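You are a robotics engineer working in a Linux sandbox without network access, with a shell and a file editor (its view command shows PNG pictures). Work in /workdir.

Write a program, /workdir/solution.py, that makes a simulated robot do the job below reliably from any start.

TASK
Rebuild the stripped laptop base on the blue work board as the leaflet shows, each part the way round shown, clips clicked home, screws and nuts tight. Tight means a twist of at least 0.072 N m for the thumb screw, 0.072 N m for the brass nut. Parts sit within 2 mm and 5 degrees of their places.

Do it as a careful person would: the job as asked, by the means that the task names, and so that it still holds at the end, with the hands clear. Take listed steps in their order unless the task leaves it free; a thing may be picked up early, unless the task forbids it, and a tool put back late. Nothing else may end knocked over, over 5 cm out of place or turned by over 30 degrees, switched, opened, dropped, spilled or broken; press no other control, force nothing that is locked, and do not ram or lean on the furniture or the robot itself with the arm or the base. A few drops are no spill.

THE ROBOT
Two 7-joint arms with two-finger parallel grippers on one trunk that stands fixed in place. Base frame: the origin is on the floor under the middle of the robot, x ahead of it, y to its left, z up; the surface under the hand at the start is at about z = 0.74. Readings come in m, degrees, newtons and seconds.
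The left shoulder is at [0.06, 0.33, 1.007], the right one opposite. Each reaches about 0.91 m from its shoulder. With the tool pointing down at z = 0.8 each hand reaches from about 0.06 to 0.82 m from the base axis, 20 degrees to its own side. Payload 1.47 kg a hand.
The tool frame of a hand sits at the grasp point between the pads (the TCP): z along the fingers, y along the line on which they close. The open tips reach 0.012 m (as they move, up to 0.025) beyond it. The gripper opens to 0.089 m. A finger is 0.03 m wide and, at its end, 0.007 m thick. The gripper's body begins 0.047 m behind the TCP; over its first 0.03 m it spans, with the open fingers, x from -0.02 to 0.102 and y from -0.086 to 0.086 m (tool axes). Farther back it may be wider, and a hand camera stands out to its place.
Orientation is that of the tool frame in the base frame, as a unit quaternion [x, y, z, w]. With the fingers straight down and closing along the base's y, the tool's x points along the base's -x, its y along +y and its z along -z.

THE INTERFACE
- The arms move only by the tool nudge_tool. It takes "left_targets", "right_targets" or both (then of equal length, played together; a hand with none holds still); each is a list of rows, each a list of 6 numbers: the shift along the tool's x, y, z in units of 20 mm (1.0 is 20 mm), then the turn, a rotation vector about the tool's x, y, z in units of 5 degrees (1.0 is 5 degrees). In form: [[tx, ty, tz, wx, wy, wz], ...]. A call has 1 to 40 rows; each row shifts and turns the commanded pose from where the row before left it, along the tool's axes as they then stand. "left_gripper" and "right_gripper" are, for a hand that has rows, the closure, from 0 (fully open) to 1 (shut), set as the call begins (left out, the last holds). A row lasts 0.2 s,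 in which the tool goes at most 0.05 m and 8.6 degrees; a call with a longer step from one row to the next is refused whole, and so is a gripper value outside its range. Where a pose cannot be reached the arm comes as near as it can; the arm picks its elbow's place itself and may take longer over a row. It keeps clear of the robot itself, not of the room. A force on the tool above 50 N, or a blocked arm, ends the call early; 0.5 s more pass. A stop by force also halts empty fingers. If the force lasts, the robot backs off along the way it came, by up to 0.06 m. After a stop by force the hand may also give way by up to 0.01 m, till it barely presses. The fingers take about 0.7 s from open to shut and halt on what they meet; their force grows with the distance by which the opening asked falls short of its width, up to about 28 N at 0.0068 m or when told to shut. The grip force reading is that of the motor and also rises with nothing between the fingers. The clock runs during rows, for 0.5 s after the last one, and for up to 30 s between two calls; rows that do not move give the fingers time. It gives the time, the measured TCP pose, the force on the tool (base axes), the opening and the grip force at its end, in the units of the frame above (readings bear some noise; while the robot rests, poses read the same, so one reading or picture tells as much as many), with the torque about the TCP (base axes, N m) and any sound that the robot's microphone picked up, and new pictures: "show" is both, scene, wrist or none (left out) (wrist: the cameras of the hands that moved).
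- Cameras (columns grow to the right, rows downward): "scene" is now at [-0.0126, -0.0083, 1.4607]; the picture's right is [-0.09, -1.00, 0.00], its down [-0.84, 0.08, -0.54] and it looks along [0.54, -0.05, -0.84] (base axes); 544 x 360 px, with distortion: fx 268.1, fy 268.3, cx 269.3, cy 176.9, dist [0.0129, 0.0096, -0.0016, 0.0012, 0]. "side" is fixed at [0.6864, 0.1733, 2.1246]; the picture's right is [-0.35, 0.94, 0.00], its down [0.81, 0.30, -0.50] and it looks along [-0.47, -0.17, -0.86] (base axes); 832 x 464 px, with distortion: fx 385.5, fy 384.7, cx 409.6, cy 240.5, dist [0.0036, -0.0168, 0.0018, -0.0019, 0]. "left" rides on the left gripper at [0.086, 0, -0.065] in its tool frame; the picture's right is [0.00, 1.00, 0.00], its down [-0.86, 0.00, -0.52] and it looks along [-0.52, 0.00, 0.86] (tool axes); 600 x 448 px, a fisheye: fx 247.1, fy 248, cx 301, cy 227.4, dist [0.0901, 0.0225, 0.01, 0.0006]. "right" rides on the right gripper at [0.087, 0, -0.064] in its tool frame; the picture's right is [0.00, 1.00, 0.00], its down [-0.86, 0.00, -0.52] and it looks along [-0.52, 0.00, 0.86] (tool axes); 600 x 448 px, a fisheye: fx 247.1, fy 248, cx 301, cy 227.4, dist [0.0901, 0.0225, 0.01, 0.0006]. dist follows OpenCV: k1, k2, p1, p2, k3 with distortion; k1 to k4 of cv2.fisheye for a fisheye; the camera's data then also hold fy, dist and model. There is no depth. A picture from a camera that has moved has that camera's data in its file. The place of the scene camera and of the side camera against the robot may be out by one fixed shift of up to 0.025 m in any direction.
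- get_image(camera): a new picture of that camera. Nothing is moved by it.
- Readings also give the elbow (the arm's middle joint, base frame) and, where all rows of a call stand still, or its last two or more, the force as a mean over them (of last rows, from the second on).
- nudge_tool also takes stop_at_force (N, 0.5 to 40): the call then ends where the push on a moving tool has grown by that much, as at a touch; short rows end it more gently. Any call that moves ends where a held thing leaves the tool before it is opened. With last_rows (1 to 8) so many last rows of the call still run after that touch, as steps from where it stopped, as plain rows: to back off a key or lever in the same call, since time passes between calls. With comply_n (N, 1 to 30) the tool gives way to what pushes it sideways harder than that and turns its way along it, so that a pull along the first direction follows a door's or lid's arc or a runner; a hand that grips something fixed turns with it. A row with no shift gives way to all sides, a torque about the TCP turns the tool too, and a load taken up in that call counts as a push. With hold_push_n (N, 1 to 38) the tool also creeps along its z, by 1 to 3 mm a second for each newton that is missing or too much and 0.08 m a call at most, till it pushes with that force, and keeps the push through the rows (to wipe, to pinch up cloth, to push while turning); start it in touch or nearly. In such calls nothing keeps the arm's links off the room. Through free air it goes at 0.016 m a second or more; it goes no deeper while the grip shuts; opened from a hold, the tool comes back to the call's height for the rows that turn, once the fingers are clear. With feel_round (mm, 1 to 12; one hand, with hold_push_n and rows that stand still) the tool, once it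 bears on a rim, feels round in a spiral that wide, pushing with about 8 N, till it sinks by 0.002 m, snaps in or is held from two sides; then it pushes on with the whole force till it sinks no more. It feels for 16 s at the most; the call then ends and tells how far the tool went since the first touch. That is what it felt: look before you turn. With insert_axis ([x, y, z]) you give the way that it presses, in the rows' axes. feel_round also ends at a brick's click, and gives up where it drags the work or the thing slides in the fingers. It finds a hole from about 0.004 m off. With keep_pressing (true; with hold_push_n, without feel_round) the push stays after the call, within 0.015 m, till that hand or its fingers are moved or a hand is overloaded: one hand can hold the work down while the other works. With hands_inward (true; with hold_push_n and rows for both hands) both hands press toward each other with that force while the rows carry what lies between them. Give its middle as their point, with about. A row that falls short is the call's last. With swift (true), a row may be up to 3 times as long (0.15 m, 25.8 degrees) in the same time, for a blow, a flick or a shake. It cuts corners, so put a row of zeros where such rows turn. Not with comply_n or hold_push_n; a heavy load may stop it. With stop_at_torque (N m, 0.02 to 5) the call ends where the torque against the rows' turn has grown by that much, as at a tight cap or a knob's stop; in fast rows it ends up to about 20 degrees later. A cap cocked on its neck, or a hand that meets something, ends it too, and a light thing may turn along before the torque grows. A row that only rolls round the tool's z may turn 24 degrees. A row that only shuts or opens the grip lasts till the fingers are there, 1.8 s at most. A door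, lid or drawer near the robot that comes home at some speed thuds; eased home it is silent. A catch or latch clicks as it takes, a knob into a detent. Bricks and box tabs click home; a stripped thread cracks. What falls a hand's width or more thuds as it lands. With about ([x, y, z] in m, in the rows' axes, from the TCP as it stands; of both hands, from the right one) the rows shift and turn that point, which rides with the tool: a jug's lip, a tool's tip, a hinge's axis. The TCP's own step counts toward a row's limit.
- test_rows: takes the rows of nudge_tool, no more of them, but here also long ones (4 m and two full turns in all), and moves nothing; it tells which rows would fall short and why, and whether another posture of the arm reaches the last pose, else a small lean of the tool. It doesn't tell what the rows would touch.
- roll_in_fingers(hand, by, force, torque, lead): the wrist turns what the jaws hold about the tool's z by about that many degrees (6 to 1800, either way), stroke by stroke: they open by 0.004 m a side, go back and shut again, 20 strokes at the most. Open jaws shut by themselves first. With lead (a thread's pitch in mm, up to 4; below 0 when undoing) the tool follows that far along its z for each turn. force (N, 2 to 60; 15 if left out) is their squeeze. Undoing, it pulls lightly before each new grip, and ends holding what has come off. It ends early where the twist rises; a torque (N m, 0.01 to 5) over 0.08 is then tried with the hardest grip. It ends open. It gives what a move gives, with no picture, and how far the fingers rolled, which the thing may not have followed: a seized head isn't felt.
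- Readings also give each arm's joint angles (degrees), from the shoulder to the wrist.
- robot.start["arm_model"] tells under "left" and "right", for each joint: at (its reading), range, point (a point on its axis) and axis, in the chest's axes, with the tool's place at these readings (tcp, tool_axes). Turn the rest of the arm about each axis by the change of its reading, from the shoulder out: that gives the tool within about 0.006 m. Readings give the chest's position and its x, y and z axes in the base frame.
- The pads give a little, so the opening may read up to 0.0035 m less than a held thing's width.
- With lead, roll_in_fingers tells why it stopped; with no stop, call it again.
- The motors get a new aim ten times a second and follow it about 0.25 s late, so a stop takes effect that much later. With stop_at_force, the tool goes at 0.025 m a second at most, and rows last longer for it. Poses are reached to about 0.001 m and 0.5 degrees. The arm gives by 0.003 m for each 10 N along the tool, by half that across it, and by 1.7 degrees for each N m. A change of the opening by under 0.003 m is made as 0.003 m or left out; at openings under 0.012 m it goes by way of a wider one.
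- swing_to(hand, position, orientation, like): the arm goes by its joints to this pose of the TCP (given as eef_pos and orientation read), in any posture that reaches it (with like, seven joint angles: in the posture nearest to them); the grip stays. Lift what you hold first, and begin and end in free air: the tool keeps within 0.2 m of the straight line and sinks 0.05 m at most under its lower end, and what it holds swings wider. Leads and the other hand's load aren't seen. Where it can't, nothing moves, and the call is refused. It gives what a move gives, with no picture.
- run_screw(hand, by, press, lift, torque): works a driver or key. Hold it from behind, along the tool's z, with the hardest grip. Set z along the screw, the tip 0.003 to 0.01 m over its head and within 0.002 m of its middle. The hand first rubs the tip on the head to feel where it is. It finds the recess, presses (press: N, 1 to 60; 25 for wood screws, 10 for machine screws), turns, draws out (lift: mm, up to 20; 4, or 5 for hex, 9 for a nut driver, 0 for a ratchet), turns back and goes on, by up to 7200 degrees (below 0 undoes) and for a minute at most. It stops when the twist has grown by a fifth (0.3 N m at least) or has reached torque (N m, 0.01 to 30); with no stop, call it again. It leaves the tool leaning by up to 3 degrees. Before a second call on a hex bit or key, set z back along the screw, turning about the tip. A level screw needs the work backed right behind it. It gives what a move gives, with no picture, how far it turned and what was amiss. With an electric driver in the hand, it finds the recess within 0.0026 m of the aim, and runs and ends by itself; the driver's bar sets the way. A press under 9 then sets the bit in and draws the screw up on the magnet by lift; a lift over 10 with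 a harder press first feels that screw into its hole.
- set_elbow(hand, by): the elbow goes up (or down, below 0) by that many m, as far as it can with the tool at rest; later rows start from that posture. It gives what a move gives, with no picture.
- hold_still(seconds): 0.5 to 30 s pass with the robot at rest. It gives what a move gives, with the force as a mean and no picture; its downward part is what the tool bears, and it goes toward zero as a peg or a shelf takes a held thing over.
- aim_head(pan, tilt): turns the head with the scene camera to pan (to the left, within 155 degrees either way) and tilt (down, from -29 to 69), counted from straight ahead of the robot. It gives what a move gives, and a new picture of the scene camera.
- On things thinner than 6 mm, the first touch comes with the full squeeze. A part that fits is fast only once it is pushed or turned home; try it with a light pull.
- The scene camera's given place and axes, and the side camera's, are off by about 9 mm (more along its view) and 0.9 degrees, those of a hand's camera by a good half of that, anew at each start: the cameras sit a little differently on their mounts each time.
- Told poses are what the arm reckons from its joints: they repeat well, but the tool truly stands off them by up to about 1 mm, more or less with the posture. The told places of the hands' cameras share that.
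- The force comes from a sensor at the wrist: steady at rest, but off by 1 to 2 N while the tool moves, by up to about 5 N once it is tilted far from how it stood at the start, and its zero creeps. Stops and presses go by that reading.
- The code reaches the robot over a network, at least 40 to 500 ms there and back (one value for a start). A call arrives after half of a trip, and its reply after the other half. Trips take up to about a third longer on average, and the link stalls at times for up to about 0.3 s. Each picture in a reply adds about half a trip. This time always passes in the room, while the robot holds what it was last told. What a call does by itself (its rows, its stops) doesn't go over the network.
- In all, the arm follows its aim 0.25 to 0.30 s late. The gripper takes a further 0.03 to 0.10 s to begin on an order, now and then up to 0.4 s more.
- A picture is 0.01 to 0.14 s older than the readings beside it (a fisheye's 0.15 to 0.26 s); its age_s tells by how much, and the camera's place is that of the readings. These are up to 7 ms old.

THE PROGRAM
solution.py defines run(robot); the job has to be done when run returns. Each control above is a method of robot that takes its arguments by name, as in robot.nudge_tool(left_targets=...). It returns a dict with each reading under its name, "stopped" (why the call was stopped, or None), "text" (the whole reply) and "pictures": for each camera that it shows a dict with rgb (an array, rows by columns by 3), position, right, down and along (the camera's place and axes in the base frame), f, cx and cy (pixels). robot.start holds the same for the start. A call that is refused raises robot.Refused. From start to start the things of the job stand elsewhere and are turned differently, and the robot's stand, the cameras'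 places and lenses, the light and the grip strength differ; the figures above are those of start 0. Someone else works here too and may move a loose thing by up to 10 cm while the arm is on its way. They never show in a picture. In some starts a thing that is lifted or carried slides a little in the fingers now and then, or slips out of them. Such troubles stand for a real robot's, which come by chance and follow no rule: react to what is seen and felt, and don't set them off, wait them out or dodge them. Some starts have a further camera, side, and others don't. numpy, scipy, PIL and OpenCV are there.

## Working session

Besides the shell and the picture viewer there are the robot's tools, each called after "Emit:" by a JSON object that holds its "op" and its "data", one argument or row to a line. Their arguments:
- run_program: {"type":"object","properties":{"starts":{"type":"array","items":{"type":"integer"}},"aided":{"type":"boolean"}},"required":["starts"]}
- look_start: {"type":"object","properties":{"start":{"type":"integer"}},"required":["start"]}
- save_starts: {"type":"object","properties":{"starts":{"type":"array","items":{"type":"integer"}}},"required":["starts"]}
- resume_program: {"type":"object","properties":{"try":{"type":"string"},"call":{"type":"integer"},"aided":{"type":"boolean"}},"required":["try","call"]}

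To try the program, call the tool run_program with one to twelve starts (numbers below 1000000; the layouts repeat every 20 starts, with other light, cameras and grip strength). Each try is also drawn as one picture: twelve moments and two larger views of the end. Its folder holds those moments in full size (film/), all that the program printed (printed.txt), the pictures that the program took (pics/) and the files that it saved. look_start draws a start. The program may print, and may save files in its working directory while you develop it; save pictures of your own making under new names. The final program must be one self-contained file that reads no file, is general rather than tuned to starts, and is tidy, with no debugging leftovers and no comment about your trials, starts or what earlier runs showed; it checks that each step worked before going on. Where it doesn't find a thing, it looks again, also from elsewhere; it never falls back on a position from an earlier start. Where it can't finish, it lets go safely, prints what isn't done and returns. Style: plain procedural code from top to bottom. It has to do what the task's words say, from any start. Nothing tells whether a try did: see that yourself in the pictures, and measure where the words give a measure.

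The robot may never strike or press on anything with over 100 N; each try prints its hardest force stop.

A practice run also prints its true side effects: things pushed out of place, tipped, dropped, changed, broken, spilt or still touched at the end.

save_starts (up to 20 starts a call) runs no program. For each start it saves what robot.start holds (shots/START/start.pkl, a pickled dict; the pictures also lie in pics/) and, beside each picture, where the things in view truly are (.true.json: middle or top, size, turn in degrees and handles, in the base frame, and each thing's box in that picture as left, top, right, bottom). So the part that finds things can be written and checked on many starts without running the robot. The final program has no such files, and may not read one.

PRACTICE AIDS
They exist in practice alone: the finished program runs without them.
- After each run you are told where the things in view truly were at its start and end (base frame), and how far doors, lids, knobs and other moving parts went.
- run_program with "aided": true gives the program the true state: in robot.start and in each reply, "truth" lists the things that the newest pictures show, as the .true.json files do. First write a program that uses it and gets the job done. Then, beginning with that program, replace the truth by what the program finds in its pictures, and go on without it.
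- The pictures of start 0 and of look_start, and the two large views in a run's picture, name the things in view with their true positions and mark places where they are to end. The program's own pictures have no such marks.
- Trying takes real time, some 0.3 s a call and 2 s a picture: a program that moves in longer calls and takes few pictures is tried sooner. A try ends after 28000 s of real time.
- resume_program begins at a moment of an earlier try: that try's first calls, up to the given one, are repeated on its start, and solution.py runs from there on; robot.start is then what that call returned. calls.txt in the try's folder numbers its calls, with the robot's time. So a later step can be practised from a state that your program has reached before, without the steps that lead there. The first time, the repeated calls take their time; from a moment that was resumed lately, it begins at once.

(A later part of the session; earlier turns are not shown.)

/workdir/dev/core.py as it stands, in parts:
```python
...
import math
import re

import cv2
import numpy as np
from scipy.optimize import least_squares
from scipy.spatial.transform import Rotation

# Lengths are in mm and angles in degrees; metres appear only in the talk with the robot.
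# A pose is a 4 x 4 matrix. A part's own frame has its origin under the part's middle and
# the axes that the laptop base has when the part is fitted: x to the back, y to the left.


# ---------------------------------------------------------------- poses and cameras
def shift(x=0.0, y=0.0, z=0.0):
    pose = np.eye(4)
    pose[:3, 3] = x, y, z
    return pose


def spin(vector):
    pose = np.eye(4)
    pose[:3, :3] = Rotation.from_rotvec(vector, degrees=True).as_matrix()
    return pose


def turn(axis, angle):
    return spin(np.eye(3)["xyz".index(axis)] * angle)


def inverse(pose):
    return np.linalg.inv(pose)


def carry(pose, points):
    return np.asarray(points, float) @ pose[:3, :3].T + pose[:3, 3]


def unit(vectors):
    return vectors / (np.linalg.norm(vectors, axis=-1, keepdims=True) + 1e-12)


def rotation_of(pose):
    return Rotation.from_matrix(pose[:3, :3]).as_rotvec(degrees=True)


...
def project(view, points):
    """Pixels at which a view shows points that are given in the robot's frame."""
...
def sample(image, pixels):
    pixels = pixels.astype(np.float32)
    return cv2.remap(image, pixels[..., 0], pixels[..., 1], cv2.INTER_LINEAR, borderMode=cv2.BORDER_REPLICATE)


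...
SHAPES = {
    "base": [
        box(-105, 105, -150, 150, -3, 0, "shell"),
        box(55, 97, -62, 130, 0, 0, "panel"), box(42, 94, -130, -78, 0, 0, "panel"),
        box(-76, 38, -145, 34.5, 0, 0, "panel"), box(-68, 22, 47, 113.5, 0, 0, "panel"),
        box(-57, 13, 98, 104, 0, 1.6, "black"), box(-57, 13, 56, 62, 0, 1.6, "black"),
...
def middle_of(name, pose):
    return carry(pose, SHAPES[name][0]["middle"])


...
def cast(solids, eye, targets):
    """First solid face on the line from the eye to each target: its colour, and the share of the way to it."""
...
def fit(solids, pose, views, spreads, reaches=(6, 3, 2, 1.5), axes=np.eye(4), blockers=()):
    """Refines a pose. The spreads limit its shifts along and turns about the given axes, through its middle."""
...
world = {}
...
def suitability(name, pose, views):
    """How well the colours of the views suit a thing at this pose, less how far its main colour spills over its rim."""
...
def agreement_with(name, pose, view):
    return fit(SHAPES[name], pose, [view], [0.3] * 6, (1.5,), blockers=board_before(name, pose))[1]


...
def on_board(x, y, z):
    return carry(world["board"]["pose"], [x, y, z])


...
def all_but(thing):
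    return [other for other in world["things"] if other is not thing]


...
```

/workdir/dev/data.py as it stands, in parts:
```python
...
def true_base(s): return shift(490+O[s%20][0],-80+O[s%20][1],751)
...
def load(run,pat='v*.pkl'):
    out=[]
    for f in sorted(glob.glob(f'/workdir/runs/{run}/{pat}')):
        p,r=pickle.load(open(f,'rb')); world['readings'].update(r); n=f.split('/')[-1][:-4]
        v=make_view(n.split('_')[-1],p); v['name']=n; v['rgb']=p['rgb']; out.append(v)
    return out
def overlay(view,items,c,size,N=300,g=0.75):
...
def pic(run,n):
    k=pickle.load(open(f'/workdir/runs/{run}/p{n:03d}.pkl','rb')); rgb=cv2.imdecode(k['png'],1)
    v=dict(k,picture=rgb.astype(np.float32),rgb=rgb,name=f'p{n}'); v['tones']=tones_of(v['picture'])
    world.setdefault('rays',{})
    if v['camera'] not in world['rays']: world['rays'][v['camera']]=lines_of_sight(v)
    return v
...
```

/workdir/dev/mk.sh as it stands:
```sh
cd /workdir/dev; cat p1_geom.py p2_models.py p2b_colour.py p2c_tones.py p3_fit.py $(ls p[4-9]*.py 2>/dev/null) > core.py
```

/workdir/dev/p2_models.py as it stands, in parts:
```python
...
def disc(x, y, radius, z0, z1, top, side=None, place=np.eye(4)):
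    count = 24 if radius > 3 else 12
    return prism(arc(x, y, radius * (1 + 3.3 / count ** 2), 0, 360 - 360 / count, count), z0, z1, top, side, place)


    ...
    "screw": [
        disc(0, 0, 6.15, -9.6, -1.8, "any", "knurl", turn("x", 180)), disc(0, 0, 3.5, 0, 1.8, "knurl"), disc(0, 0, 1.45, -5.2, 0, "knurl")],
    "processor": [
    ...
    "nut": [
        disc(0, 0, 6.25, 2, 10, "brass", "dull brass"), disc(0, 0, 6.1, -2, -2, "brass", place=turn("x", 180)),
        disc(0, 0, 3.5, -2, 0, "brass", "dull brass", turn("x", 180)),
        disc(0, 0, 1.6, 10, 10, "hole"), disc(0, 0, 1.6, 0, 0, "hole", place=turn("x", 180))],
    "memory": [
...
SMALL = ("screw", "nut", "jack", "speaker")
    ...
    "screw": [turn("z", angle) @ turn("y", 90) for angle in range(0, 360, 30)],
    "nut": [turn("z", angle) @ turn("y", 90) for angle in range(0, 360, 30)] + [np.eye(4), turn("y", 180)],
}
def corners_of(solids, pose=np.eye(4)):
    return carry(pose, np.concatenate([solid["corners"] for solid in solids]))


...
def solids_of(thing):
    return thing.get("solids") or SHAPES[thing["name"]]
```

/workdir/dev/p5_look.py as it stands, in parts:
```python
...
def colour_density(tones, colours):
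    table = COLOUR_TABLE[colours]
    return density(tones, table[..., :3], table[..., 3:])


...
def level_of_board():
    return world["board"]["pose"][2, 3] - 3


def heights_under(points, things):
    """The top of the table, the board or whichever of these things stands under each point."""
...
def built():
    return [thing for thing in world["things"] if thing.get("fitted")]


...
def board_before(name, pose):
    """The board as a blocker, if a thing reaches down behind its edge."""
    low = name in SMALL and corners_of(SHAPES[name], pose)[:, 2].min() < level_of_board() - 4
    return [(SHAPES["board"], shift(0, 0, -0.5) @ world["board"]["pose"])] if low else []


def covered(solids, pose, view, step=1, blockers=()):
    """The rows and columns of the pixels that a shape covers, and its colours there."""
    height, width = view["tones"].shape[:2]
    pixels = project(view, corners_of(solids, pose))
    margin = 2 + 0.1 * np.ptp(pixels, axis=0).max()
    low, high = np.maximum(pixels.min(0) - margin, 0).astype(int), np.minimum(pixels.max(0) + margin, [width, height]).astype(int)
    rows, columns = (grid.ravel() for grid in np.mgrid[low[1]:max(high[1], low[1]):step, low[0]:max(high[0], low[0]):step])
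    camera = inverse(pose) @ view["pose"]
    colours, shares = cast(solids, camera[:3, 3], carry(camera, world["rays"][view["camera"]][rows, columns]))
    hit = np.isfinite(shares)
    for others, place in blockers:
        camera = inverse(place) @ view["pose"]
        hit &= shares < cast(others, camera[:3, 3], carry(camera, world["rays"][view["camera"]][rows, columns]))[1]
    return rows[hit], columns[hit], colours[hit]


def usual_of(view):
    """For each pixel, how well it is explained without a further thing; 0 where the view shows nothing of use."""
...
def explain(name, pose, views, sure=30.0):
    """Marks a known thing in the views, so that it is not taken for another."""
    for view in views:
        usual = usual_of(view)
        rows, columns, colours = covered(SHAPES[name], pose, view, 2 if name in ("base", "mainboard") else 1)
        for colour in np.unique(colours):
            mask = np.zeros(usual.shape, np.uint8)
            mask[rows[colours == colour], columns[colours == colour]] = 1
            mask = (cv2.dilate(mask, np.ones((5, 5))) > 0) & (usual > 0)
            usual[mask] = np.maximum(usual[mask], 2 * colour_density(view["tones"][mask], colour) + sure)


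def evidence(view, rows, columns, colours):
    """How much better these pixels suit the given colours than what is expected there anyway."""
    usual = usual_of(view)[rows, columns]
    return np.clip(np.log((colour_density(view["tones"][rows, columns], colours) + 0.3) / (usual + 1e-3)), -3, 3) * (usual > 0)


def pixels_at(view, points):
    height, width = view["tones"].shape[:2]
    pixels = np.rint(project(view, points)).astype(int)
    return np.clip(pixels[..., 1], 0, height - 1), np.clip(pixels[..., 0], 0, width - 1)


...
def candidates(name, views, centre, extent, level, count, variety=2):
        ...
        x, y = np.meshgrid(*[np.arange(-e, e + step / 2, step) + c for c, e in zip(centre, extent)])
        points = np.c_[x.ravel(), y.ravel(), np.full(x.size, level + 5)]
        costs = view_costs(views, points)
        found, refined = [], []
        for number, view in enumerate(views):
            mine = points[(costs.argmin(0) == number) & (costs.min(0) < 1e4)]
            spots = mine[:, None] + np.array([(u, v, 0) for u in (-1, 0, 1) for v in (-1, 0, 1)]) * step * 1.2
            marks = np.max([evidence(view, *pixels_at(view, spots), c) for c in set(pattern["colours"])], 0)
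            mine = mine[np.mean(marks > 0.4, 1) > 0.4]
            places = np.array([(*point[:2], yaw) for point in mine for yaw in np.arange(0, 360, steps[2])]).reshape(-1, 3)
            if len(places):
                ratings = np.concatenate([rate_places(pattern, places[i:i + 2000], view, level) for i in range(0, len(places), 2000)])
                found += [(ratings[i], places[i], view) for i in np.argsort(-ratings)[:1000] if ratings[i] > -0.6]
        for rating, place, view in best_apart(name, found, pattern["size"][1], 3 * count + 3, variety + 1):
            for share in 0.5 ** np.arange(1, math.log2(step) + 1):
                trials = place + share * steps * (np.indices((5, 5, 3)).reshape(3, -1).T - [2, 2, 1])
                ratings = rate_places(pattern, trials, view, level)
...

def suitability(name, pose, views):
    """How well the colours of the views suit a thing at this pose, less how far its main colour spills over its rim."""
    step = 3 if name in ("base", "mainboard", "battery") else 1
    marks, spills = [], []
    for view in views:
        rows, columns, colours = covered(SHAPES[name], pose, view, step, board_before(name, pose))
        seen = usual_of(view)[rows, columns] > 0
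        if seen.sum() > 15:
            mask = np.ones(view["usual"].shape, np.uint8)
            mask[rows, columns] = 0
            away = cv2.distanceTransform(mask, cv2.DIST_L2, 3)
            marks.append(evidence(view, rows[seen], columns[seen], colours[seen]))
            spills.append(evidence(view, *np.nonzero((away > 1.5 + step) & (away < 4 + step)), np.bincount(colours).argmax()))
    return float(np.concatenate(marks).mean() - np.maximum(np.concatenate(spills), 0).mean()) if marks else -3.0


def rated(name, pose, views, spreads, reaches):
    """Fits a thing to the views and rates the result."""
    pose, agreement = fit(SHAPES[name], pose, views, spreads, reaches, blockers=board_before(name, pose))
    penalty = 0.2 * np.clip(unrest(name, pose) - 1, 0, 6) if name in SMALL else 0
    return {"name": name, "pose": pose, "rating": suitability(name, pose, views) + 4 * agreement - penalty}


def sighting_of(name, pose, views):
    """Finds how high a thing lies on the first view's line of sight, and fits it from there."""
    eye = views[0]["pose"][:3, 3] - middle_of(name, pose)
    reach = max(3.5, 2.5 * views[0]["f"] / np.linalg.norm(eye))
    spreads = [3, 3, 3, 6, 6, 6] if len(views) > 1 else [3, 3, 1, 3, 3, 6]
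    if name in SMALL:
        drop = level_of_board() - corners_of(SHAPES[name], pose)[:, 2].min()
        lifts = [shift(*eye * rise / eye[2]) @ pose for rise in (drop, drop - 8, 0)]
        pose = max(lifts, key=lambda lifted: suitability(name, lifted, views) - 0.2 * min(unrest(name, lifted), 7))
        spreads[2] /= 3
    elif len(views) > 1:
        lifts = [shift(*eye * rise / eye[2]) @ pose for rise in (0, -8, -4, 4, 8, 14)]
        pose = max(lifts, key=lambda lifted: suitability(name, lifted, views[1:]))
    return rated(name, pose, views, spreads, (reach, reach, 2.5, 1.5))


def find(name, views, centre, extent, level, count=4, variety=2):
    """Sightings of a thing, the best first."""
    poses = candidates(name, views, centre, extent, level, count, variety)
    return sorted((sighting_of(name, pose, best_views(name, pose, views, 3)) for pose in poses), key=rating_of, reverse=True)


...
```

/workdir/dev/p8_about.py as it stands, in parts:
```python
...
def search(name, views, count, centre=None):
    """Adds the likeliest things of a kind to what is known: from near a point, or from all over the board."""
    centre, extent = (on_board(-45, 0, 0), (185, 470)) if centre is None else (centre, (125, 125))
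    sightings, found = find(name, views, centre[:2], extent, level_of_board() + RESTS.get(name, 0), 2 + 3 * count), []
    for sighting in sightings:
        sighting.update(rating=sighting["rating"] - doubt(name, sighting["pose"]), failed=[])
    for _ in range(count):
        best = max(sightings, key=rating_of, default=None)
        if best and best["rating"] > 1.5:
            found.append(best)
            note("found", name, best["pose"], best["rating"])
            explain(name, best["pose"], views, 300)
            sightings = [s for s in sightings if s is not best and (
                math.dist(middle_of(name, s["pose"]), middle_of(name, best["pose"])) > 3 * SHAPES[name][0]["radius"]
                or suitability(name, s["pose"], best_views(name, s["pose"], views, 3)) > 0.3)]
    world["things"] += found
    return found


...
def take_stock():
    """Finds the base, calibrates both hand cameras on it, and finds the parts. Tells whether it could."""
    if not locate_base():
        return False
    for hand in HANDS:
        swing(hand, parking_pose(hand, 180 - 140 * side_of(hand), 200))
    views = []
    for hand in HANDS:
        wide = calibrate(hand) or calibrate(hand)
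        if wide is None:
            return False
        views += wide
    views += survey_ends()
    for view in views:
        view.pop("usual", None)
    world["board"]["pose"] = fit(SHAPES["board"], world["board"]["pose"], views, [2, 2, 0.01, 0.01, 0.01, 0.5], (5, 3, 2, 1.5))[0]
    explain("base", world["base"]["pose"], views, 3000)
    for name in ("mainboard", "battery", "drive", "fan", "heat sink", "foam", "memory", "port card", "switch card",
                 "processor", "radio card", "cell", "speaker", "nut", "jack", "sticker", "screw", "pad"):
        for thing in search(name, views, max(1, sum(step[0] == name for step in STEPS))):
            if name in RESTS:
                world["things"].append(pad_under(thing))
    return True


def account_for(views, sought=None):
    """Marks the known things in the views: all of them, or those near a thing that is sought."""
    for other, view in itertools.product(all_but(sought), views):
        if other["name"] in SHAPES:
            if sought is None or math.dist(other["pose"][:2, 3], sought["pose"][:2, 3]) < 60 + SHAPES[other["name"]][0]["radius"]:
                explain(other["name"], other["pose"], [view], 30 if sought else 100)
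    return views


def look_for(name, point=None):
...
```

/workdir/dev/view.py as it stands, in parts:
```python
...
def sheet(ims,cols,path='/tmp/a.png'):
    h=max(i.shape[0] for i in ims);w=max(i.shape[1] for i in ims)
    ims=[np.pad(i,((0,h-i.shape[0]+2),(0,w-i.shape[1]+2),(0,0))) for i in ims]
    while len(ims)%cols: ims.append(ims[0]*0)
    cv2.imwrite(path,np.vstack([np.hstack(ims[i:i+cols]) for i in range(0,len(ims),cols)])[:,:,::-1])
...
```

View /tmp/a.png

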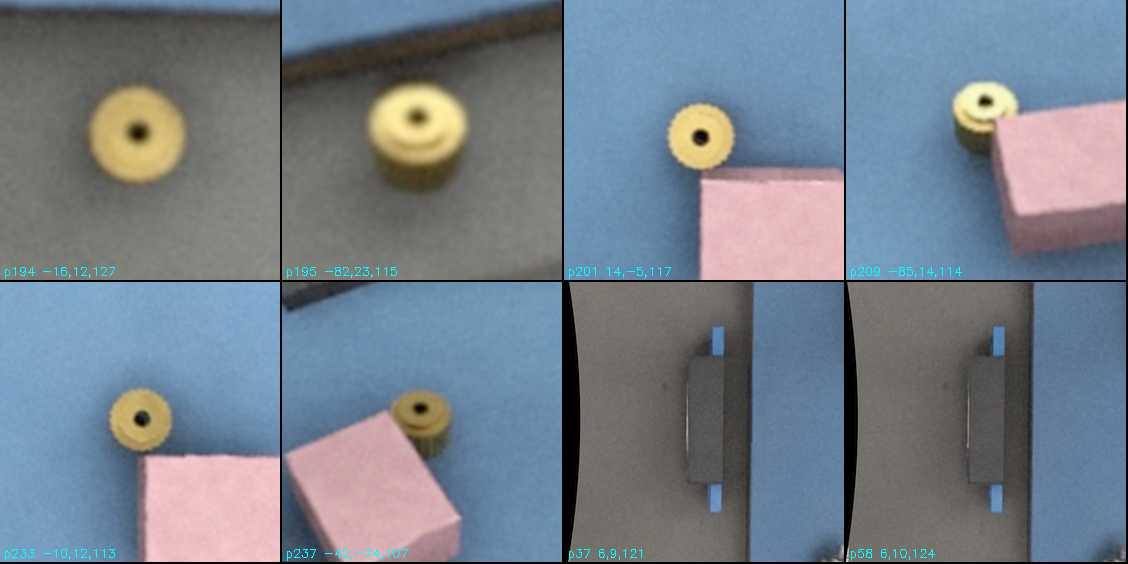

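```bash
cd /workdir/dev; cat p2b_colour.py p2c_tones.py; python -c "
from data import *
ims=[]
v=pic('012_start12',195); v1=pic('012_start12',194)
world.update(board={'name':'board','pose':true_base(12)},things=[])
for vs,c in (([v1,v],(321,28.3,740)),([pic('012_start12',n) for n in (233,234,235,236,237)],(437,-140,748))):
  for name,P in (('inv',shift(*c)@shift(0,0,10)@turn('y',180)),('up',shift(*c)@shift(0,0,-1))):
    p,a=fit(SHAPES['nut'],P,vs,[3,3,1,1,1,1],(5,3,2,1.5)); print(name,p[:3,3],round(a,2),[round(agreement_with('nut',p,w),2) for w in vs],round(suitability('nut',p,vs),2))
    ims.append(overlay(vs[1],[(SHAPES['nut'],p)],np.array(c)+[0,0,5],22,280))
V.sheet(ims,4)"
```

```text
# ---------------------------------------------------------------- colours

# Usual brightness, blueness and greenness of each material, then the spread of each.
COLOURS = {
    "any": (0.00, 0.10, 0.00, 0.90, 0.70, 0.30),
    "hole": (-0.80, 0.10, 0.00, 0.55, 0.70, 0.18),
    "shell": (-0.85, 0.05, -0.01, 0.38, 0.07, 0.03),
    "panel": (0.39, 0.05, 0.02, 0.14, 0.04, 0.02),
    "plastic": (-0.22, 0.09, 0.01, 0.38, 0.05, 0.03),
    "casing": (0.39, 0.11, 0.03, 0.12, 0.05, 0.02),
    "black": (-0.75, 0.20, 0.00, 0.33, 0.13, 0.03),
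    "charcoal": (-0.62, 0.16, 0.00, 0.28, 0.05, 0.025),
    "bed": (-0.50, 0.16, 0.02, 0.25, 0.06, 0.06),
    "cream": (0.35, 0.00, 0.05, 0.25, 0.13, 0.04),
    "blue": (0.03, 0.96, 0.06, 0.23, 0.14, 0.04),
    "trim": (0.20, 0.12, 0.01, 0.30, 0.05, 0.02),
    "steel": (0.20, 0.10, 0.02, 0.42, 0.15, 0.06),
    "knurl": (0.08, 0.17, 0.01, 0.36, 0.10, 0.02),
    "white": (0.56, 0.17, 0.00, 0.15, 0.04, 0.02),
    "gold": (0.23, -0.38, 0.15, 0.25, 0.18, 0.05),
    "orange": (0.07, -0.72, 0.15, 0.21, 0.17, 0.05),
    "red": (-0.17, -0.59, -0.35, 0.19, 0.21, 0.08),
    "green": (-0.13, 0.28, 0.30, 0.27, 0.09, 0.09),
    "ring": (0.09, -0.16, 0.02, 0.38, 0.27, 0.03),
    "copper": (0.05, -0.59, -0.03, 0.29, 0.16, 0.03),
    "fins": (-0.77, -0.33, -0.09, 0.37, 0.36, 0.06),
    "brass": (0.00, -0.45, 0.18, 0.40, 0.18, 0.07),
    "pink": (0.35, -0.06, -0.16, 0.20, 0.05, 0.02),
    "board": (-0.10, 0.73, 0.02, 0.20, 0.06, 0.02),
    "table": (-0.16, 0.11, 0.01, 0.17, 0.06, 0.02),
    "dull brass": (-0.45, -0.20, 0.14, 0.35, 0.30, 0.06),
}
COLOUR_NAMES = list(COLOURS)
COLOUR_TABLE = np.array(list(COLOURS.values()), np.float32)


def tones_of(picture):
    """Brightness, blueness and greenness of each pixel, in light that is evened out by the blue board's colour."""
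    small = cv2.resize(picture, None, fx=0.125, fy=0.125, interpolation=cv2.INTER_AREA) + 4
    logs = np.log(small)
    blueness = logs[..., 2] - logs[..., 0]
    board = (blueness > 0.45) & (blueness < 1.2) & (small[..., 1] > 40) & (small[..., 1] > small[..., 0] * 1.2)
    gains = np.ones(3)
    if board.sum() > 20:
        middle = np.median(logs[board], 0)
        board &= np.abs(logs - middle).max(2) < 0.5
        weight = cv2.GaussianBlur(board.astype(np.float32), (0, 0), 7)
        shading = cv2.GaussianBlur((logs - middle).mean(2) * board, (0, 0), 7) / (weight + 0.05)
        gains = np.exp(-cv2.resize(shading, picture.shape[1::-1]))[..., None] * (np.array([75, 115, 165]) / np.exp(middle))
    red, green, blue = np.log(picture * gains + 10).astype(np.float32).transpose(2, 0, 1)
    return np.dstack([(red + green + blue) / 3 - 4.8, blue - red, green - (red + blue) / 2])


def likeness(tones, colours):
    table = COLOUR_TABLE[colours]
    return 0.1 + 0.9 * np.exp(-0.25 * np.sum(((tones - table[..., :3]) / table[..., 3:]) ** 2, -1))


def density(tones, middle, spread):
    """A bell with long tails: how usual these tones are for a colour."""
    return (1 + np.sum(((tones - middle) / spread) ** 2, -1) / 5) ** -4 / np.prod(spread, -1)


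inv [320.88  28.73 751.29] 0.65 [0.61, 0.62] 2.68
up [321.22  28.62 739.28] 0.7 [0.75, 0.68] 2.75
inv [ 436.86 -139.91  758.44] 0.59 [0.6, 0.48, 0.79, 0.72, 0.62] 2.29
up [ 437.1  -139.79  746.85] 0.66 [0.85, 0.59, 0.81, 0.8, 0.63] 2.3
```

View /tmp/a.png

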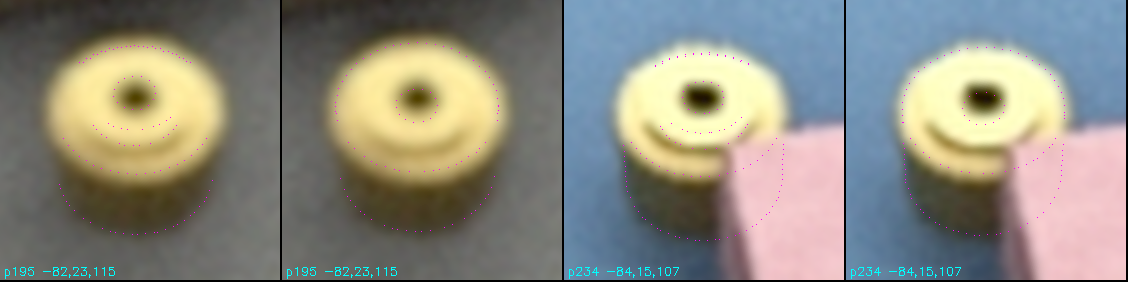

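```bash
cd /workdir/runs; awk '$1>=640' 012_start2/log.txt | grep -E "found|examined|plan|down" | sed -E 's/ +/ /g; s/np.float64//g; s/\.[0-9]+ / /g; s/level.*//' | cut -c1-100 | head -5; awk '$1>=354' 012_start9/log.txt | grep -E "found|examined|plan|down" | sed -E 's/ +/ /g; s/np.float64//g; s/\.[0-9]+ / /g; s/level.*//' | cut -c1-100 | head -5; cd ../dev; python -c "
from data import *
ims=[]
for r,ns,c,s in (('012_start2',range(299,304),(664,93,757),70),('012_start9',range(142,147),(491,-93,766),70),('012_start0',range(225,230),(494,-81,766),110)):
  for n in ns: ims.append(overlay(pic(r,n),[],c,s,230))
V.sheet(ims,5)"
```

```text
 643 p299 1068 examined screw 1 -2 [[537 -38 768 ] r[ 4 4 -87. ]] 
 687 p320 1138 examined screw 1 5 [[578 376 754.14] r[-117 15 120.7]] 
 687 p320 1138 plan left hand over [[-21 0 -10 ] r[ 0 90. -0.3]] 21 0 0.72
 689 p321 1141 examined screw 2 5 [[578 376 754.01] r[-118. 13 124.5]] 
 689 p321 1141 plan left hand over [[-23 0 -10 ] r[ 0 90. -0.8]] 21 1 0.60
 356 p142 673 examined screw 1 -0 [[447 18 755.82] r[-38 21 121.4]] 
 397 p163 735 examined screw 1 5 [[384 320 754.39] r[-26 88 26. ]] 
 397 p163 735 plan left move [[-21 9 2 ] r[-69. 69 -69.7]] 23 28 0.73
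 399 p164 738 examined screw 2 5 [[384 320 753.97] r[-26 86 25.5]] 
 399 p164 738 plan left move [[-21 9 2 ] r[-68 70 -70.2]] 23 28 0.76
```

View /tmp/a.png

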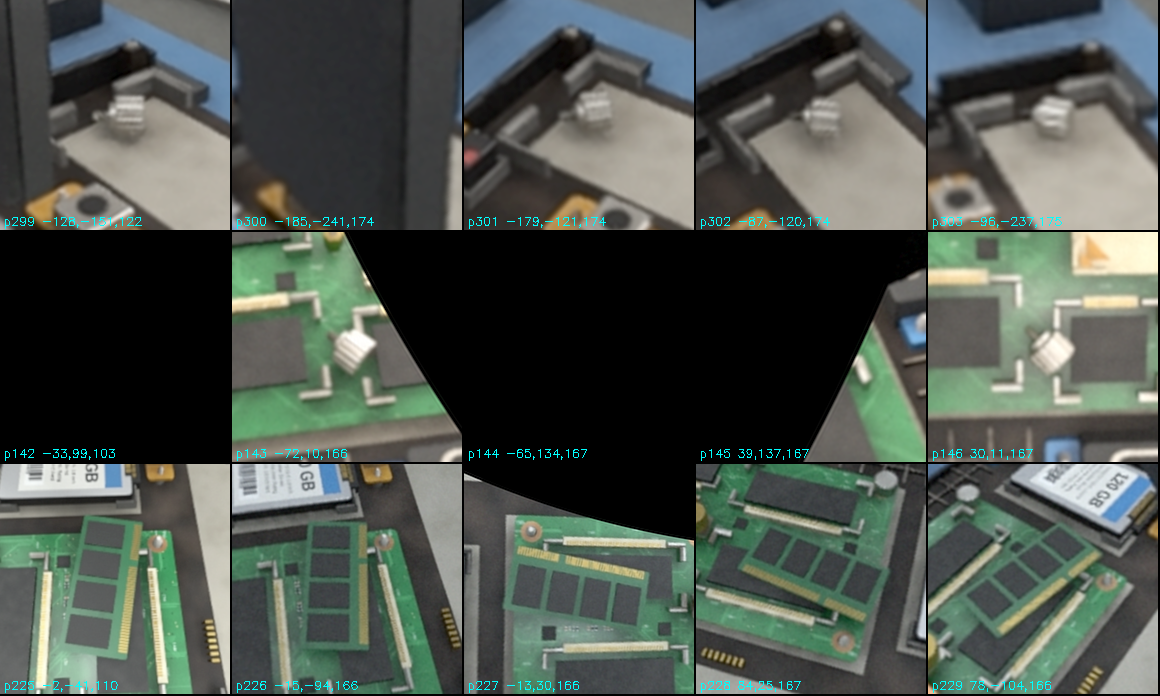

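```bash
cd /workdir/dev; cp p5_look.py old/p5_012.py; cp p8_about.py old/p8_012.py; cp p9_handle.py old/p9_012.py; cp p7_plan.py old/p7_012.py; cp p4_robot.py old/p4_012.py; cp p2_models.py old/p2_012.py
cat >> data.py <<'E'
def setw(run,v):
    st=pickle.load(open(f'/workdir/runs/{run}/state_stock.pkl','rb'))
    world.update(board=st['board'],things=list(v['things'] or st['things']),mounts=st['mounts'],readings={'arm_model':st['arm_model']})
    world['base']=[t for t in world['things'] if t['name']=='base'][0]
def logl(run): return open(f'/workdir/runs/{run}/log.txt').read().splitlines()
E
python - <<'E'
from data import *
# nut geometry and collar profile
def profile(v,p,z):
    eye=carry(inverse(p),v['pose'][:3,3]); a=math.atan2(eye[1],eye[0])+np.radians(np.arange(-50,51,5))
    rs=np.arange(2.5,6.1,0.5); pts=np.stack([rs[:,None]*np.cos(a),rs[:,None]*np.sin(a),z+0*rs[:,None]*a],-1)
    return np.degrees(math.atan2(np.hypot(*eye[:2]),eye[2]-z)).round(),sample(v['tones'],project(v,carry(p,pts)))[...,0].mean(1)
for run in ('012_start0','012_start12'):
    seen=0
    for l in logl(run):
        m=re.search(r'p(\d+) .*examined nut ([2-9]) \S+ \[\[(.*?)\]',l)
        if m and seen<7:
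            seen+=1; v=pic(run,int(m[1])); v1=pic(run,int(m[1])-1); c=np.array(m[3].split(),float); setw(run,v)
            p,a=fit(SHAPES['nut'],shift(*c[:2],748 if c[2]>744 else 740),[v,v1],[2,2,1.5,.1,.1,.1],(4,3,2,1.5))
            print(run[4:],m[1],p[:3,3].round(1),round(a,2),*profile(v,p,10))
for n in range(234,238):
    v=pic('012_start12',n); p,a=fit(SHAPES['nut'],shift(437,-140,747),[v],[2,2,.1,.1,.1,.1],(4,3,2,1.5)); print(n,*profile(v,p,10))
v=pic('012_start2',37); setw('012_start2',v)
for pt in ((632.5,427,756),(632,431,756),(632,445,740),(632,415,740)): print(pt,v['tones'][pixels_at(v,np.array([pt],float))])
E
```

```text
start0 205 [ 314.8 -291.6  748.5] 0.92 37.0 [-0.09 -0.07 -0.09 -0.1  -0.09 -0.08 -0.08 -0.19]
start0 215 [ 485.  -466.   747.6] 0.87 37.0 [0.42 0.42 0.42 0.41 0.41 0.43 0.41 0.19]
start12 195 [321.2  28.7 739.4] 0.69 38.0 [0.43 0.4  0.3  0.14 0.03 0.06 0.12 0.12]
start12 202 [ 436.9 -139.8  746.6] 0.82 40.0 [ 0.03 -0.04 -0.21 -0.39 -0.34 -0.17 -0.11 -0.19]
start12 204 [ 436.4 -139.9  746.4] 0.58 40.0 [-0.2  -0.28 -0.4  -0.5  -0.48 -0.36 -0.25 -0.19]
start12 209 [ 437.  -139.7  747. ] 0.7 40.0 [ 0.52  0.42  0.21 -0.02  0.02  0.18  0.27  0.23]
start12 211 [ 460.9 -306.4  747.7] 0.74 41.0 [0.49 0.52 0.52 0.52 0.53 0.53 0.49 0.36]
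start12 237 [ 436.7 -139.7  746.1] 0.66 39.0 [-0.19 -0.25 -0.41 -0.62 -0.61 -0.42 -0.32 -0.3 ]
start12 238 [ 436.7 -140.2  746.5] 0.7 40.0 [ 0.02 -0.15 -0.4  -0.55 -0.38 -0.22 -0.19 -0.3 ]
234 39.0 [ 0.51  0.44  0.14 -0.08  0.02  0.21  0.26  0.16]
235 40.0 [-0.16 -0.25 -0.48 -0.6  -0.51 -0.38 -0.35 -0.44]
236 40.0 [ 0.11  0.   -0.21 -0.34 -0.21 -0.02  0.02 -0.11]
237 39.0 [-0.22 -0.33 -0.53 -0.68 -0.51 -0.37 -0.33 -0.37]
(632.5, 427, 756) [[-0.48  0.14 -0.01]]
(632, 431, 756) [[-0.48  0.14 -0.01]]
(632, 445, 740) [[-0.39  0.11  0.05]]
(632, 415, 740) [[-0.86  0.04 -0.  ]]
```

```bash
cd /workdir/dev; cat > sd.py <<'E'
"""dataset of close looks at screws"""
from data import *
out=[]
for run in [f'012_start{s}' for s in (0,2,4,9,12,13)]:
    for l in logl(run):
        m=re.search(r'p(\d+) .*examined screw (\d) (\S+) \[\[(.*?)\] r\[(.*?)\]',l)
        if m:
            k=pickle.load(open(f'/workdir/runs/{run}/p{int(m[1]):03d}.pkl','rb')); T=k['truth']; T=T['things'] if isinstance(T,dict) else T or []
            pose=shift(*np.array(m[4].split(),float))@spin(np.array(m[5].split(),float)); mid=middle_of('screw',pose)
            tr=[(np.array(t['centre'])*1000,t.get('yaw'),t.get('tilt')) for t in T if 'screw' in t['name'] and math.dist(np.array(t['centre'])*1000,mid)<16]
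            out.append((run,int(m[1]),int(m[2]),float(m[3]),pose,tr[0] if tr else None))
pickle.dump(out,open('sd.pkl','wb'))
def stripes(v,pose):
    eye=carry(inverse(pose),v['pose'][:3,3]); a=math.atan2(eye[1],eye[0])+np.arcsin(np.linspace(-0.75,0.75,25))
    z=np.linspace(3.2,8.4,8)[:,None]; pts=np.stack([6.15*np.cos(a)+0*z,6.15*np.sin(a)+0*z,z+0*a],-1)
    g=sample(v['tones'],project(v,carry(pose,pts)))[...,0]
    bends=g[:,2:-2]-(g[:,:-4]+g[:,4:])/2
    return np.median(np.abs(bends.mean(0))),np.median(bends.std(0))
for run,n,k,r,pose,t in out:
    if k==1 and not (run.endswith('t0') and n>113):
        v=pic(run,n); print(run[9:],n,r,None if t is None else (t[0].round(),t[1]),round(math.degrees(math.atan2(pose[1,2],pose[0,2]))),np.round(stripes(v,pose),3))
E
python sd.py
```

```text
0 80 3.66 (array([281., 273., 746.]), -34.0) 148 [0.1  0.03]
0 82 4.1 (array([281., 273., 746.]), -34.0) 146 [0.11 0.03]
0 84 3.93 (array([281., 273., 746.]), -34.0) 146 [0.11 0.02]
0 87 4.07 (array([488., 359., 754.]), 38.0) -54 [0.14 0.04]
0 113 4.75 (array([281., 273., 746.]), -34.0) 147 [0.15 0.01]
2 282 5.39 (array([533., 359., 754.]), 63.0) -26 [0.13 0.03]
2 288 -0.86 None -178 [0.   0.01]
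2 293 4.04 (array([381.,   6., 746.]), 75.0) -15 [0.1  0.04]
2 299 -2.25 None -91 [0.01 0.  ]
2 320 5.57 (array([576., 376., 754.]), 77.0) 165 [0.1  0.03]
4 89 5.73 (array([340., 359., 754.]), -18.0) 72 [0.09 0.03]
4 99 4.82 (array([409., 480., 754.]), 42.0) 131 [0.18 0.03]
9 136 5.1 (array([372., 248., 754.]), 59.0) -30 [0.1  0.02]
9 142 -0.83 None 124 [0.02 0.08]
9 163 5.81 (array([387., 323., 754.]), -57.0) 34 [0.1  0.03]
9 166 4.94 (array([536., 183., 754.]), -98.0) -8 [0.08 0.01]
12 79 4.83 (array([358., 283., 754.]), 19.0) 104 [0.05 0.02]
12 89 0.59 None 91 [0.   0.01]
12 94 1.07 None 28 [0.01 0.02]
12 115 2.45 (array([354., 435., 754.]), -84.0) -179 [0.04 0.03]
12 124 2.8 None -90 [0.   0.01]
12 130 1.94 None -94 [0.01 0.01]
12 135 3.55 None 148 [0.   0.01]
12 137 1.01 None -94 [0.01 0.02]
12 142 2.59 None 54 [0.   0.01]
12 148 0.88 None 0 [0.01 0.01]
12 153 2.25 None -121 [0.02 0.1 ]
12 160 2.36 None -2 [0.   0.01]
12 161 0.84 None 127 [0.05 0.06]
13 103 5.01 (array([248., -45., 754.]), -60.0) 26 [0.12 0.06]
```

```bash
cd /workdir/dev; python - <<'E'
import re
def sub(f,a,b):
    s=open(f).read(); assert s.count(a)==1,(f,s.count(a),a[:60]); open(f,'w').write(s.replace(a,b))
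def fun(f,name,new):
    s=open(f).read(); m=re.search(rf'^def {name}\(.*?(?=^\S|\Z)(?<=\n)',s[0:],re.S|re.M)
    i=s.index(f'\ndef {name}(')+1; m=re.search(r'\n\n\n(?=\S)',s[i:]); j=i+m.start() if m else len(s.rstrip())
    open(f,'w').write(s[:i]+new.strip('\n')+s[j:] if new else s[:i]+s[j+3:])
open('ed.py','w').write('''import re
def sub(f,a,b):
    s=open(f).read(); assert s.count(a)==1,(f,s.count(a),a[:60]); open(f,'w').write(s.replace(a,b))
def fun(f,name,new):
    s=open(f).read(); i=s.index(f'\\ndef {name}(')+1; m=re.search(r'\\n\\n\\n(?=\\S)',s[i:]); j=i+m.start() if m else len(s.rstrip())
    open(f,'w').write(s[:i]+new.strip('\\n')+s[j:] if new else s[:i]+s[j+3:])
''')
sub('p2_models.py','''        disc(0, 0, 6.25, 2, 10, "brass", "dull brass"), disc(0, 0, 6.1, -2, -2, "brass", place=turn("x", 180)),
        disc(0, 0, 3.5, -2, 0, "brass", "dull brass", turn("x", 180)),
''','''        disc(0, 0, 6.25, 1.2, 10, "brass", "dull brass"), disc(0, 0, 6.3, -1.5, -1.15, "brass", "dull brass", turn("x", 180)),
        disc(0, 0, 4.4, -1.2, 0, "brass", "dull brass", turn("x", 180)),
''')
sub('p2_models.py','''disc(0, 0, 3.5, 0, 1.8, "knurl"), disc(0, 0, 1.45, -5.2, 0, "knurl")],''','''disc(0, 0, 3.5, 0, 1.8, "knurl"), disc(0, 0, 1.45, -5.2, 0, "thread")],''')
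sub('p2_models.py','''for angle in range(0, 360, 30)] + [np.eye(4), turn("y", 180)],''','''for angle in range(0, 360, 30)] + [np.eye(4)],''')
sub('p2b_colour.py','''    "white":''','''    "thread": (-0.45, 0.15, 0.02, 0.30, 0.20, 0.04),
    "white":''')
fun('p5_look.py','covered','''
def covered(solids, pose, view, step=1, blockers=()):
    """The rows and columns of the pixels that a shape covers, with its colours and distances there."""
    height, width = view["tones"].shape[:2]
    pixels = project(view, corners_of(solids, pose))
    margin = 2 + 0.1 * np.ptp(pixels, axis=0).max()
    low = np.maximum(pixels.min(0) - margin, 0).astype(int) // step * step
    high = np.maximum(np.minimum(pixels.max(0) + margin, [width, height]).astype(int), low)
    rows, columns = (grid.ravel() for grid in np.mgrid[low[1]:high[1]:step, low[0]:high[0]:step])
    camera = inverse(pose) @ view["pose"]
    colours, distances = cast(solids, camera[:3, 3], carry(camera, world["rays"][view["camera"]][rows, columns]))
    hit = np.isfinite(distances)
    for others, place in blockers:
        camera = inverse(place) @ view["pose"]
        hit &= distances < cast(others, camera[:3, 3], carry(camera, world["rays"][view["camera"]][rows, columns]))[1]
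    return rows[hit], columns[hit], colours[hit], distances[hit]
''')
fun('p5_look.py','explain','''
def explain(things, view, sure):
    """Marks known things in a view, so that they are not taken for others. The surer, the less may lie on them."""
    usual = usual_of(view)
    nearest, shown = np.full(usual.shape, np.inf), np.full(usual.shape, -1)
    for thing in things:
        rows, columns, colours, distances = covered(solids_of(thing), thing["pose"], view, 2)
        front = distances < nearest[rows, columns]
        nearest[rows[front], columns[front]], shown[rows[front], columns[front]] = distances[front], colours[front]
    usual[(cv2.dilate(np.uint8(shown >= 0), np.ones((2, 2))) > 0) & (usual > 0)] = sure
    for colour in np.unique(shown[shown >= 0]):
        mask = (cv2.dilate(np.uint8(shown == colour), np.ones((5, 5))) > 0) & (usual > 0)
        usual[mask] = np.maximum(usual[mask], 2 * colour_density(view["tones"][mask], colour) + sure)
''')
fun('p5_look.py','suitability','''
def suitability(name, pose, views):
    """How well the colours of the views suit a thing at this pose, less how far its main colour spills over its rim."""
    step = 3 if name in ("base", "mainboard", "battery") else 1
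    marks, kinds, spills = [], [], []
    for view in views:
        rows, columns, colours, _ = covered(SHAPES[name], pose, view, step, board_before(name, pose))
        seen = usual_of(view)[rows, columns] > 0
        if seen.sum() > 15:
            mask = np.ones(view["usual"].shape, np.uint8)
            mask[rows, columns] = 0
            away = cv2.distanceTransform(mask, cv2.DIST_L2, 3)
            marks.append(evidence(view, rows[seen], columns[seen], colours[seen]))
            kinds.append(colours[seen])
            spills.append(evidence(view, *np.nonzero((away > 1.5 + step) & (away < 4 + step)), np.bincount(colours).argmax()))
    if not marks:
        return -3.0
    kinds = np.concatenate(kinds)
    return float(np.average(np.concatenate(marks), weights=np.bincount(kinds)[kinds] ** -0.4) - np.maximum(np.concatenate(spills), 0).mean())


def brightness_round(pose, view, radii, angles, heights):
    """A view's brightness at points round a thing's axis; the angles count from the side toward the camera."""
    eye = carry(inverse(pose), view["pose"][:3, 3])
    angles = math.atan2(eye[1], eye[0]) + np.radians(angles)
    points = np.stack(np.broadcast_arrays(radii * np.cos(angles), radii * np.sin(angles), heights), -1)
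    return sample(view["tones"], project(view, carry(pose, points)))[..., 0]


def ribbing(pose, view):
    """How clearly a view shows the ribs on the side of a screw's head, from 0 to 1."""
    grey = brightness_round(pose, view, 6.15, np.linspace(-48, 48, 25), np.linspace(3.2, 8.4, 8)[:, None])
    bends = grey[:, 2:-2] - (grey[:, :-4] + grey[:, 4:]) / 2
    return float(np.clip(np.median(np.abs(bends.mean(0))) / (0.03 + np.median(bends.std(0))) - 0.25, 0, 1))


def shows_collar(pose, views):
    """Whether the slanting views show a dark arc on top of a standing nut: its collar, which belongs underneath."""
    slanting = [view for view in views if unit(carry(inverse(pose), view["pose"][:3, 3]))[2] < 0.88]
    profiles = [brightness_round(pose, view, np.arange(2.5, 6, 0.5)[:, None], np.arange(-50, 51, 5), 10).mean(1) for view in slanting]
    return bool(profiles) and np.mean([(grey[0] + grey[-1]) / 2 - grey[2:5].min() for grey in profiles]) > 0.11
''')
fun('p5_look.py','rated','''
def rated(name, pose, views, spreads, reaches):
    """Fits a thing to the views and rates the result."""
    pose, agreement = fit(SHAPES[name], pose, views, spreads, reaches, blockers=board_before(name, pose))
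    rating = suitability(name, pose, views) + 4 * agreement
    if name in SMALL:
        rating -= 0.2 * np.clip(unrest(name, pose) - 1, 0, 6)
    if name == "screw":
        rating += 2.5 * max(ribbing(pose, view) for view in views) - 1
    return {"name": name, "pose": pose, "rating": rating, "agreement": agreement}
''')
fun('p5_look.py','unrest','''
def clearance(name, pose, margin=0):
    """How far a thing at this pose is over the ground, with its outline widened by a margin."""
    corners = corners_of(SHAPES[name], pose)
    outward = unit((corners - middle_of(name, pose)) * [1, 1, 0])
    return (corners[:, 2] - heights_under(corners + margin * outward, built())).min()


def unrest(name, pose):
    """How far a thing at this pose would float over the ground, or be sunk into it."""
    return max(-clearance(name, pose, -2), clearance(name, pose, 2), 0)
''')
sub('p5_look.py','''        lifts = [shift(*eye * rise / eye[2]) @ pose for rise in (drop, drop - 8, 0)]
''','''        lifts = [shift(*eye * rise / eye[2]) @ pose for rise in {round(rise) for rise in (drop, drop - 8, -clearance(name, pose, -2), 0)}]
''')
fun('p8_about.py','account_for','''
def account_for(views, sought=None):
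    """Marks the known things in the views: all of them, or those near a thing that is sought."""
    known = [other for other in all_but(sought) if other["name"] in SHAPES and (
        sought is None or math.dist(other["pose"][:2, 3], sought["pose"][:2, 3]) < 60 + SHAPES[other["name"]][0]["radius"])]
    for view in views:
        explain(known, view, SURE)
    return views
''')
sub('p8_about.py','''            explain(name, best["pose"], views, 300)
''','''            for view in views:
                explain([best], view, 300)
''')
sub('p8_about.py','''    explain("base", world["base"]["pose"], views, 3000)
''','''    for view in views:
        explain([world["base"]], view, 3000)
''')
E
cat > td.py <<'E'
"""search for dropped things"""
from data import *
core.note=lambda *a:None
for sure in (15,40):
  core.SURE=sure
  for run,name,ns,c in (('012_start0','memory',range(226,230),(494,-81,766)),('012_start0','memory',range(230,246),(494,-81,766)),('012_start2','screw',range(304,320),(664,93,757)),('012_start9','screw',range(143,147),(491,-93,766)),('012_start9','screw',range(147,163),(491,-93,766))):
    vs=[pic(run,n) for n in ns]; setw(run,vs[0]); t=time.time(); account_for(vs); t1=time.time()
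    S=find(name,vs,on_board(0,0,0)[:2],(115,160),level_of_board()+10,8)
    print(sure,run[4:],name,len(vs),f'{t1-t:.0f}s {time.time()-t1:.0f}s',[(round(float(s['rating']),1),round(math.dist(middle_of(name,s['pose']),c))) for s in S[:6]])
E
sh mk.sh; python td.py
```

```text
15 start0 memory 4 0s 0s [(1.4, 18)]
15 start0 memory 16 1s 0s []
15 start2 screw 16 1s 1s [(0.5, 5), (-1.5, 80), (-1.6, 99), (-1.6, 130), (-1.6, 80), (-1.7, 112)]
15 start9 screw 4 0s 0s [(4.6, 3), (3.3, 3), (-0.9, 74), (-1.0, 95), (-1.4, 95), (-1.7, 220)]
15 start9 screw 16 1s 1s [(2.9, 3), (2.8, 3), (-1.3, 201), (-1.4, 212), (-1.8, 177), (-1.9, 178)]
40 start0 memory 4 0s 0s []
40 start0 memory 16 1s 0s []
40 start2 screw 16 1s 1s [(-0.7, 144), (-1.5, 80), (-1.6, 99), (-1.6, 130), (-1.6, 80), (-1.7, 112)]
40 start9 screw 4 0s 0s [(4.0, 3), (2.8, 3)]
40 start9 screw 16 1s 1s [(2.5, 3), (2.3, 3), (-1.3, 201), (-1.4, 212), (-1.8, 177), (-1.9, 178)]
```

```bash
cd /workdir/dev; python - <<'E'
from ed import *
sub('p5_look.py','2 * colour_density(view["tones"][mask], colour) + sure','TRUST * colour_density(view["tones"][mask], colour) + sure')
sub('p5_look.py','mine = mine[np.mean(marks > 0.4, 1) > 0.4]','mine = mine[np.mean(marks > GATE, 1) > 0.4]')
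sub('td.py','for sure in (15,40):\n  core.SURE=sure','for sure in ((15,1,-0.3),(10,0.6,0.1),(20,0.4,0.3)):\n  core.SURE,core.TRUST,core.GATE=sure')
E
sh mk.sh; python td.py; python - <<'E'
from data import *
core.SURE,core.TRUST,core.GATE=15,1,-0.3
vs=[pic('012_start0',n) for n in range(225,230)]; setw('012_start0',vs[0]); account_for(vs)
best=None
for yaw in (-14,-10,-18):
    p,a=fit(SHAPES['memory'],shift(494,-81,764)@turn('z',yaw),vs,[3,3,3,5,5,5],(8,4,2,1.5)); print(p[:3,3],rotation_of(p),a,suitability('memory',p,vs[1:4]))
V.sheet([overlay(v,[(SHAPES['memory'],p)],p[:3,3],90,370) for v in vs[:3]],3)
E
```

```text
(15, 1, -0.3) start0 memory 4 0s 1s [(3.6, 5), (0.8, 18)]
(15, 1, -0.3) start0 memory 16 1s 1s [(3.5, 5), (1.3, 10)]
(15, 1, -0.3) start2 screw 16 1s 1s [(0.8, 5), (-1.5, 80), (-1.6, 99), (-1.6, 130), (-1.6, 80), (-1.7, 112)]
(15, 1, -0.3) start9 screw 4 0s 1s [(4.7, 3), (3.5, 3), (0.7, 199), (0.2, 202), (0.0, 200), (-0.3, 81)]
(15, 1, -0.3) start9 screw 16 1s 1s [(3.0, 3), (2.9, 3), (-0.5, 148), (-1.2, 144), (-1.7, 191), (-1.8, 177)]
(10, 0.6, 0.1) start0 memory 4 0s 1s [(3.8, 5), (1.0, 18)]
(10, 0.6, 0.1) start0 memory 16 1s 1s [(3.8, 5), (1.5, 10)]
(10, 0.6, 0.1) start2 screw 16 1s 1s [(1.2, 5), (0.9, 187), (0.9, 11), (-0.1, 33), (-0.1, 184), (-0.6, 42)]
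(10, 0.6, 0.1) start9 screw 4 0s 1s [(4.9, 3), (3.7, 3), (0.7, 199), (0.5, 202), (0.4, 200), (-0.0, 239)]
(10, 0.6, 0.1) start9 screw 16 1s 1s [(3.2, 3), (3.1, 3), (-0.2, 250), (-0.3, 202), (-0.9, 108), (-1.4, 267)]
(20, 0.4, 0.3) start0 memory 4 0s 1s [(3.6, 5), (2.0, 11)]
(20, 0.4, 0.3) start0 memory 16 1s 1s [(3.7, 5), (1.5, 10)]
(20, 0.4, 0.3) start2 screw 16 1s 1s [(1.3, 335), (0.9, 187), (0.3, 12), (-0.2, 184), (-0.2, 34), (-0.7, 42)]
(20, 0.4, 0.3) start9 screw 4 0s 1s [(4.6, 3), (3.9, 3), (0.8, 199), (0.6, 202), (0.6, 200), (0.0, 238)]
(20, 0.4, 0.3) start9 screw 16 1s 1s [(3.1, 3), (2.1, 4), (0.9, 88), (0.1, 204), (-0.1, 174), (-0.2, 250)]
[488.7  -81.44 763.46] [ 2.81  0.65 -9.83] 0.6706818361980266 0.2520720800057399
[488.69 -81.44 763.45] [ 2.81  0.65 -9.83] 0.6701879958644783 0.2505821885215551
[488.7  -81.4  763.48] [ 2.79  0.67 -9.83] 0.668272488372854 0.2536784999576376
```

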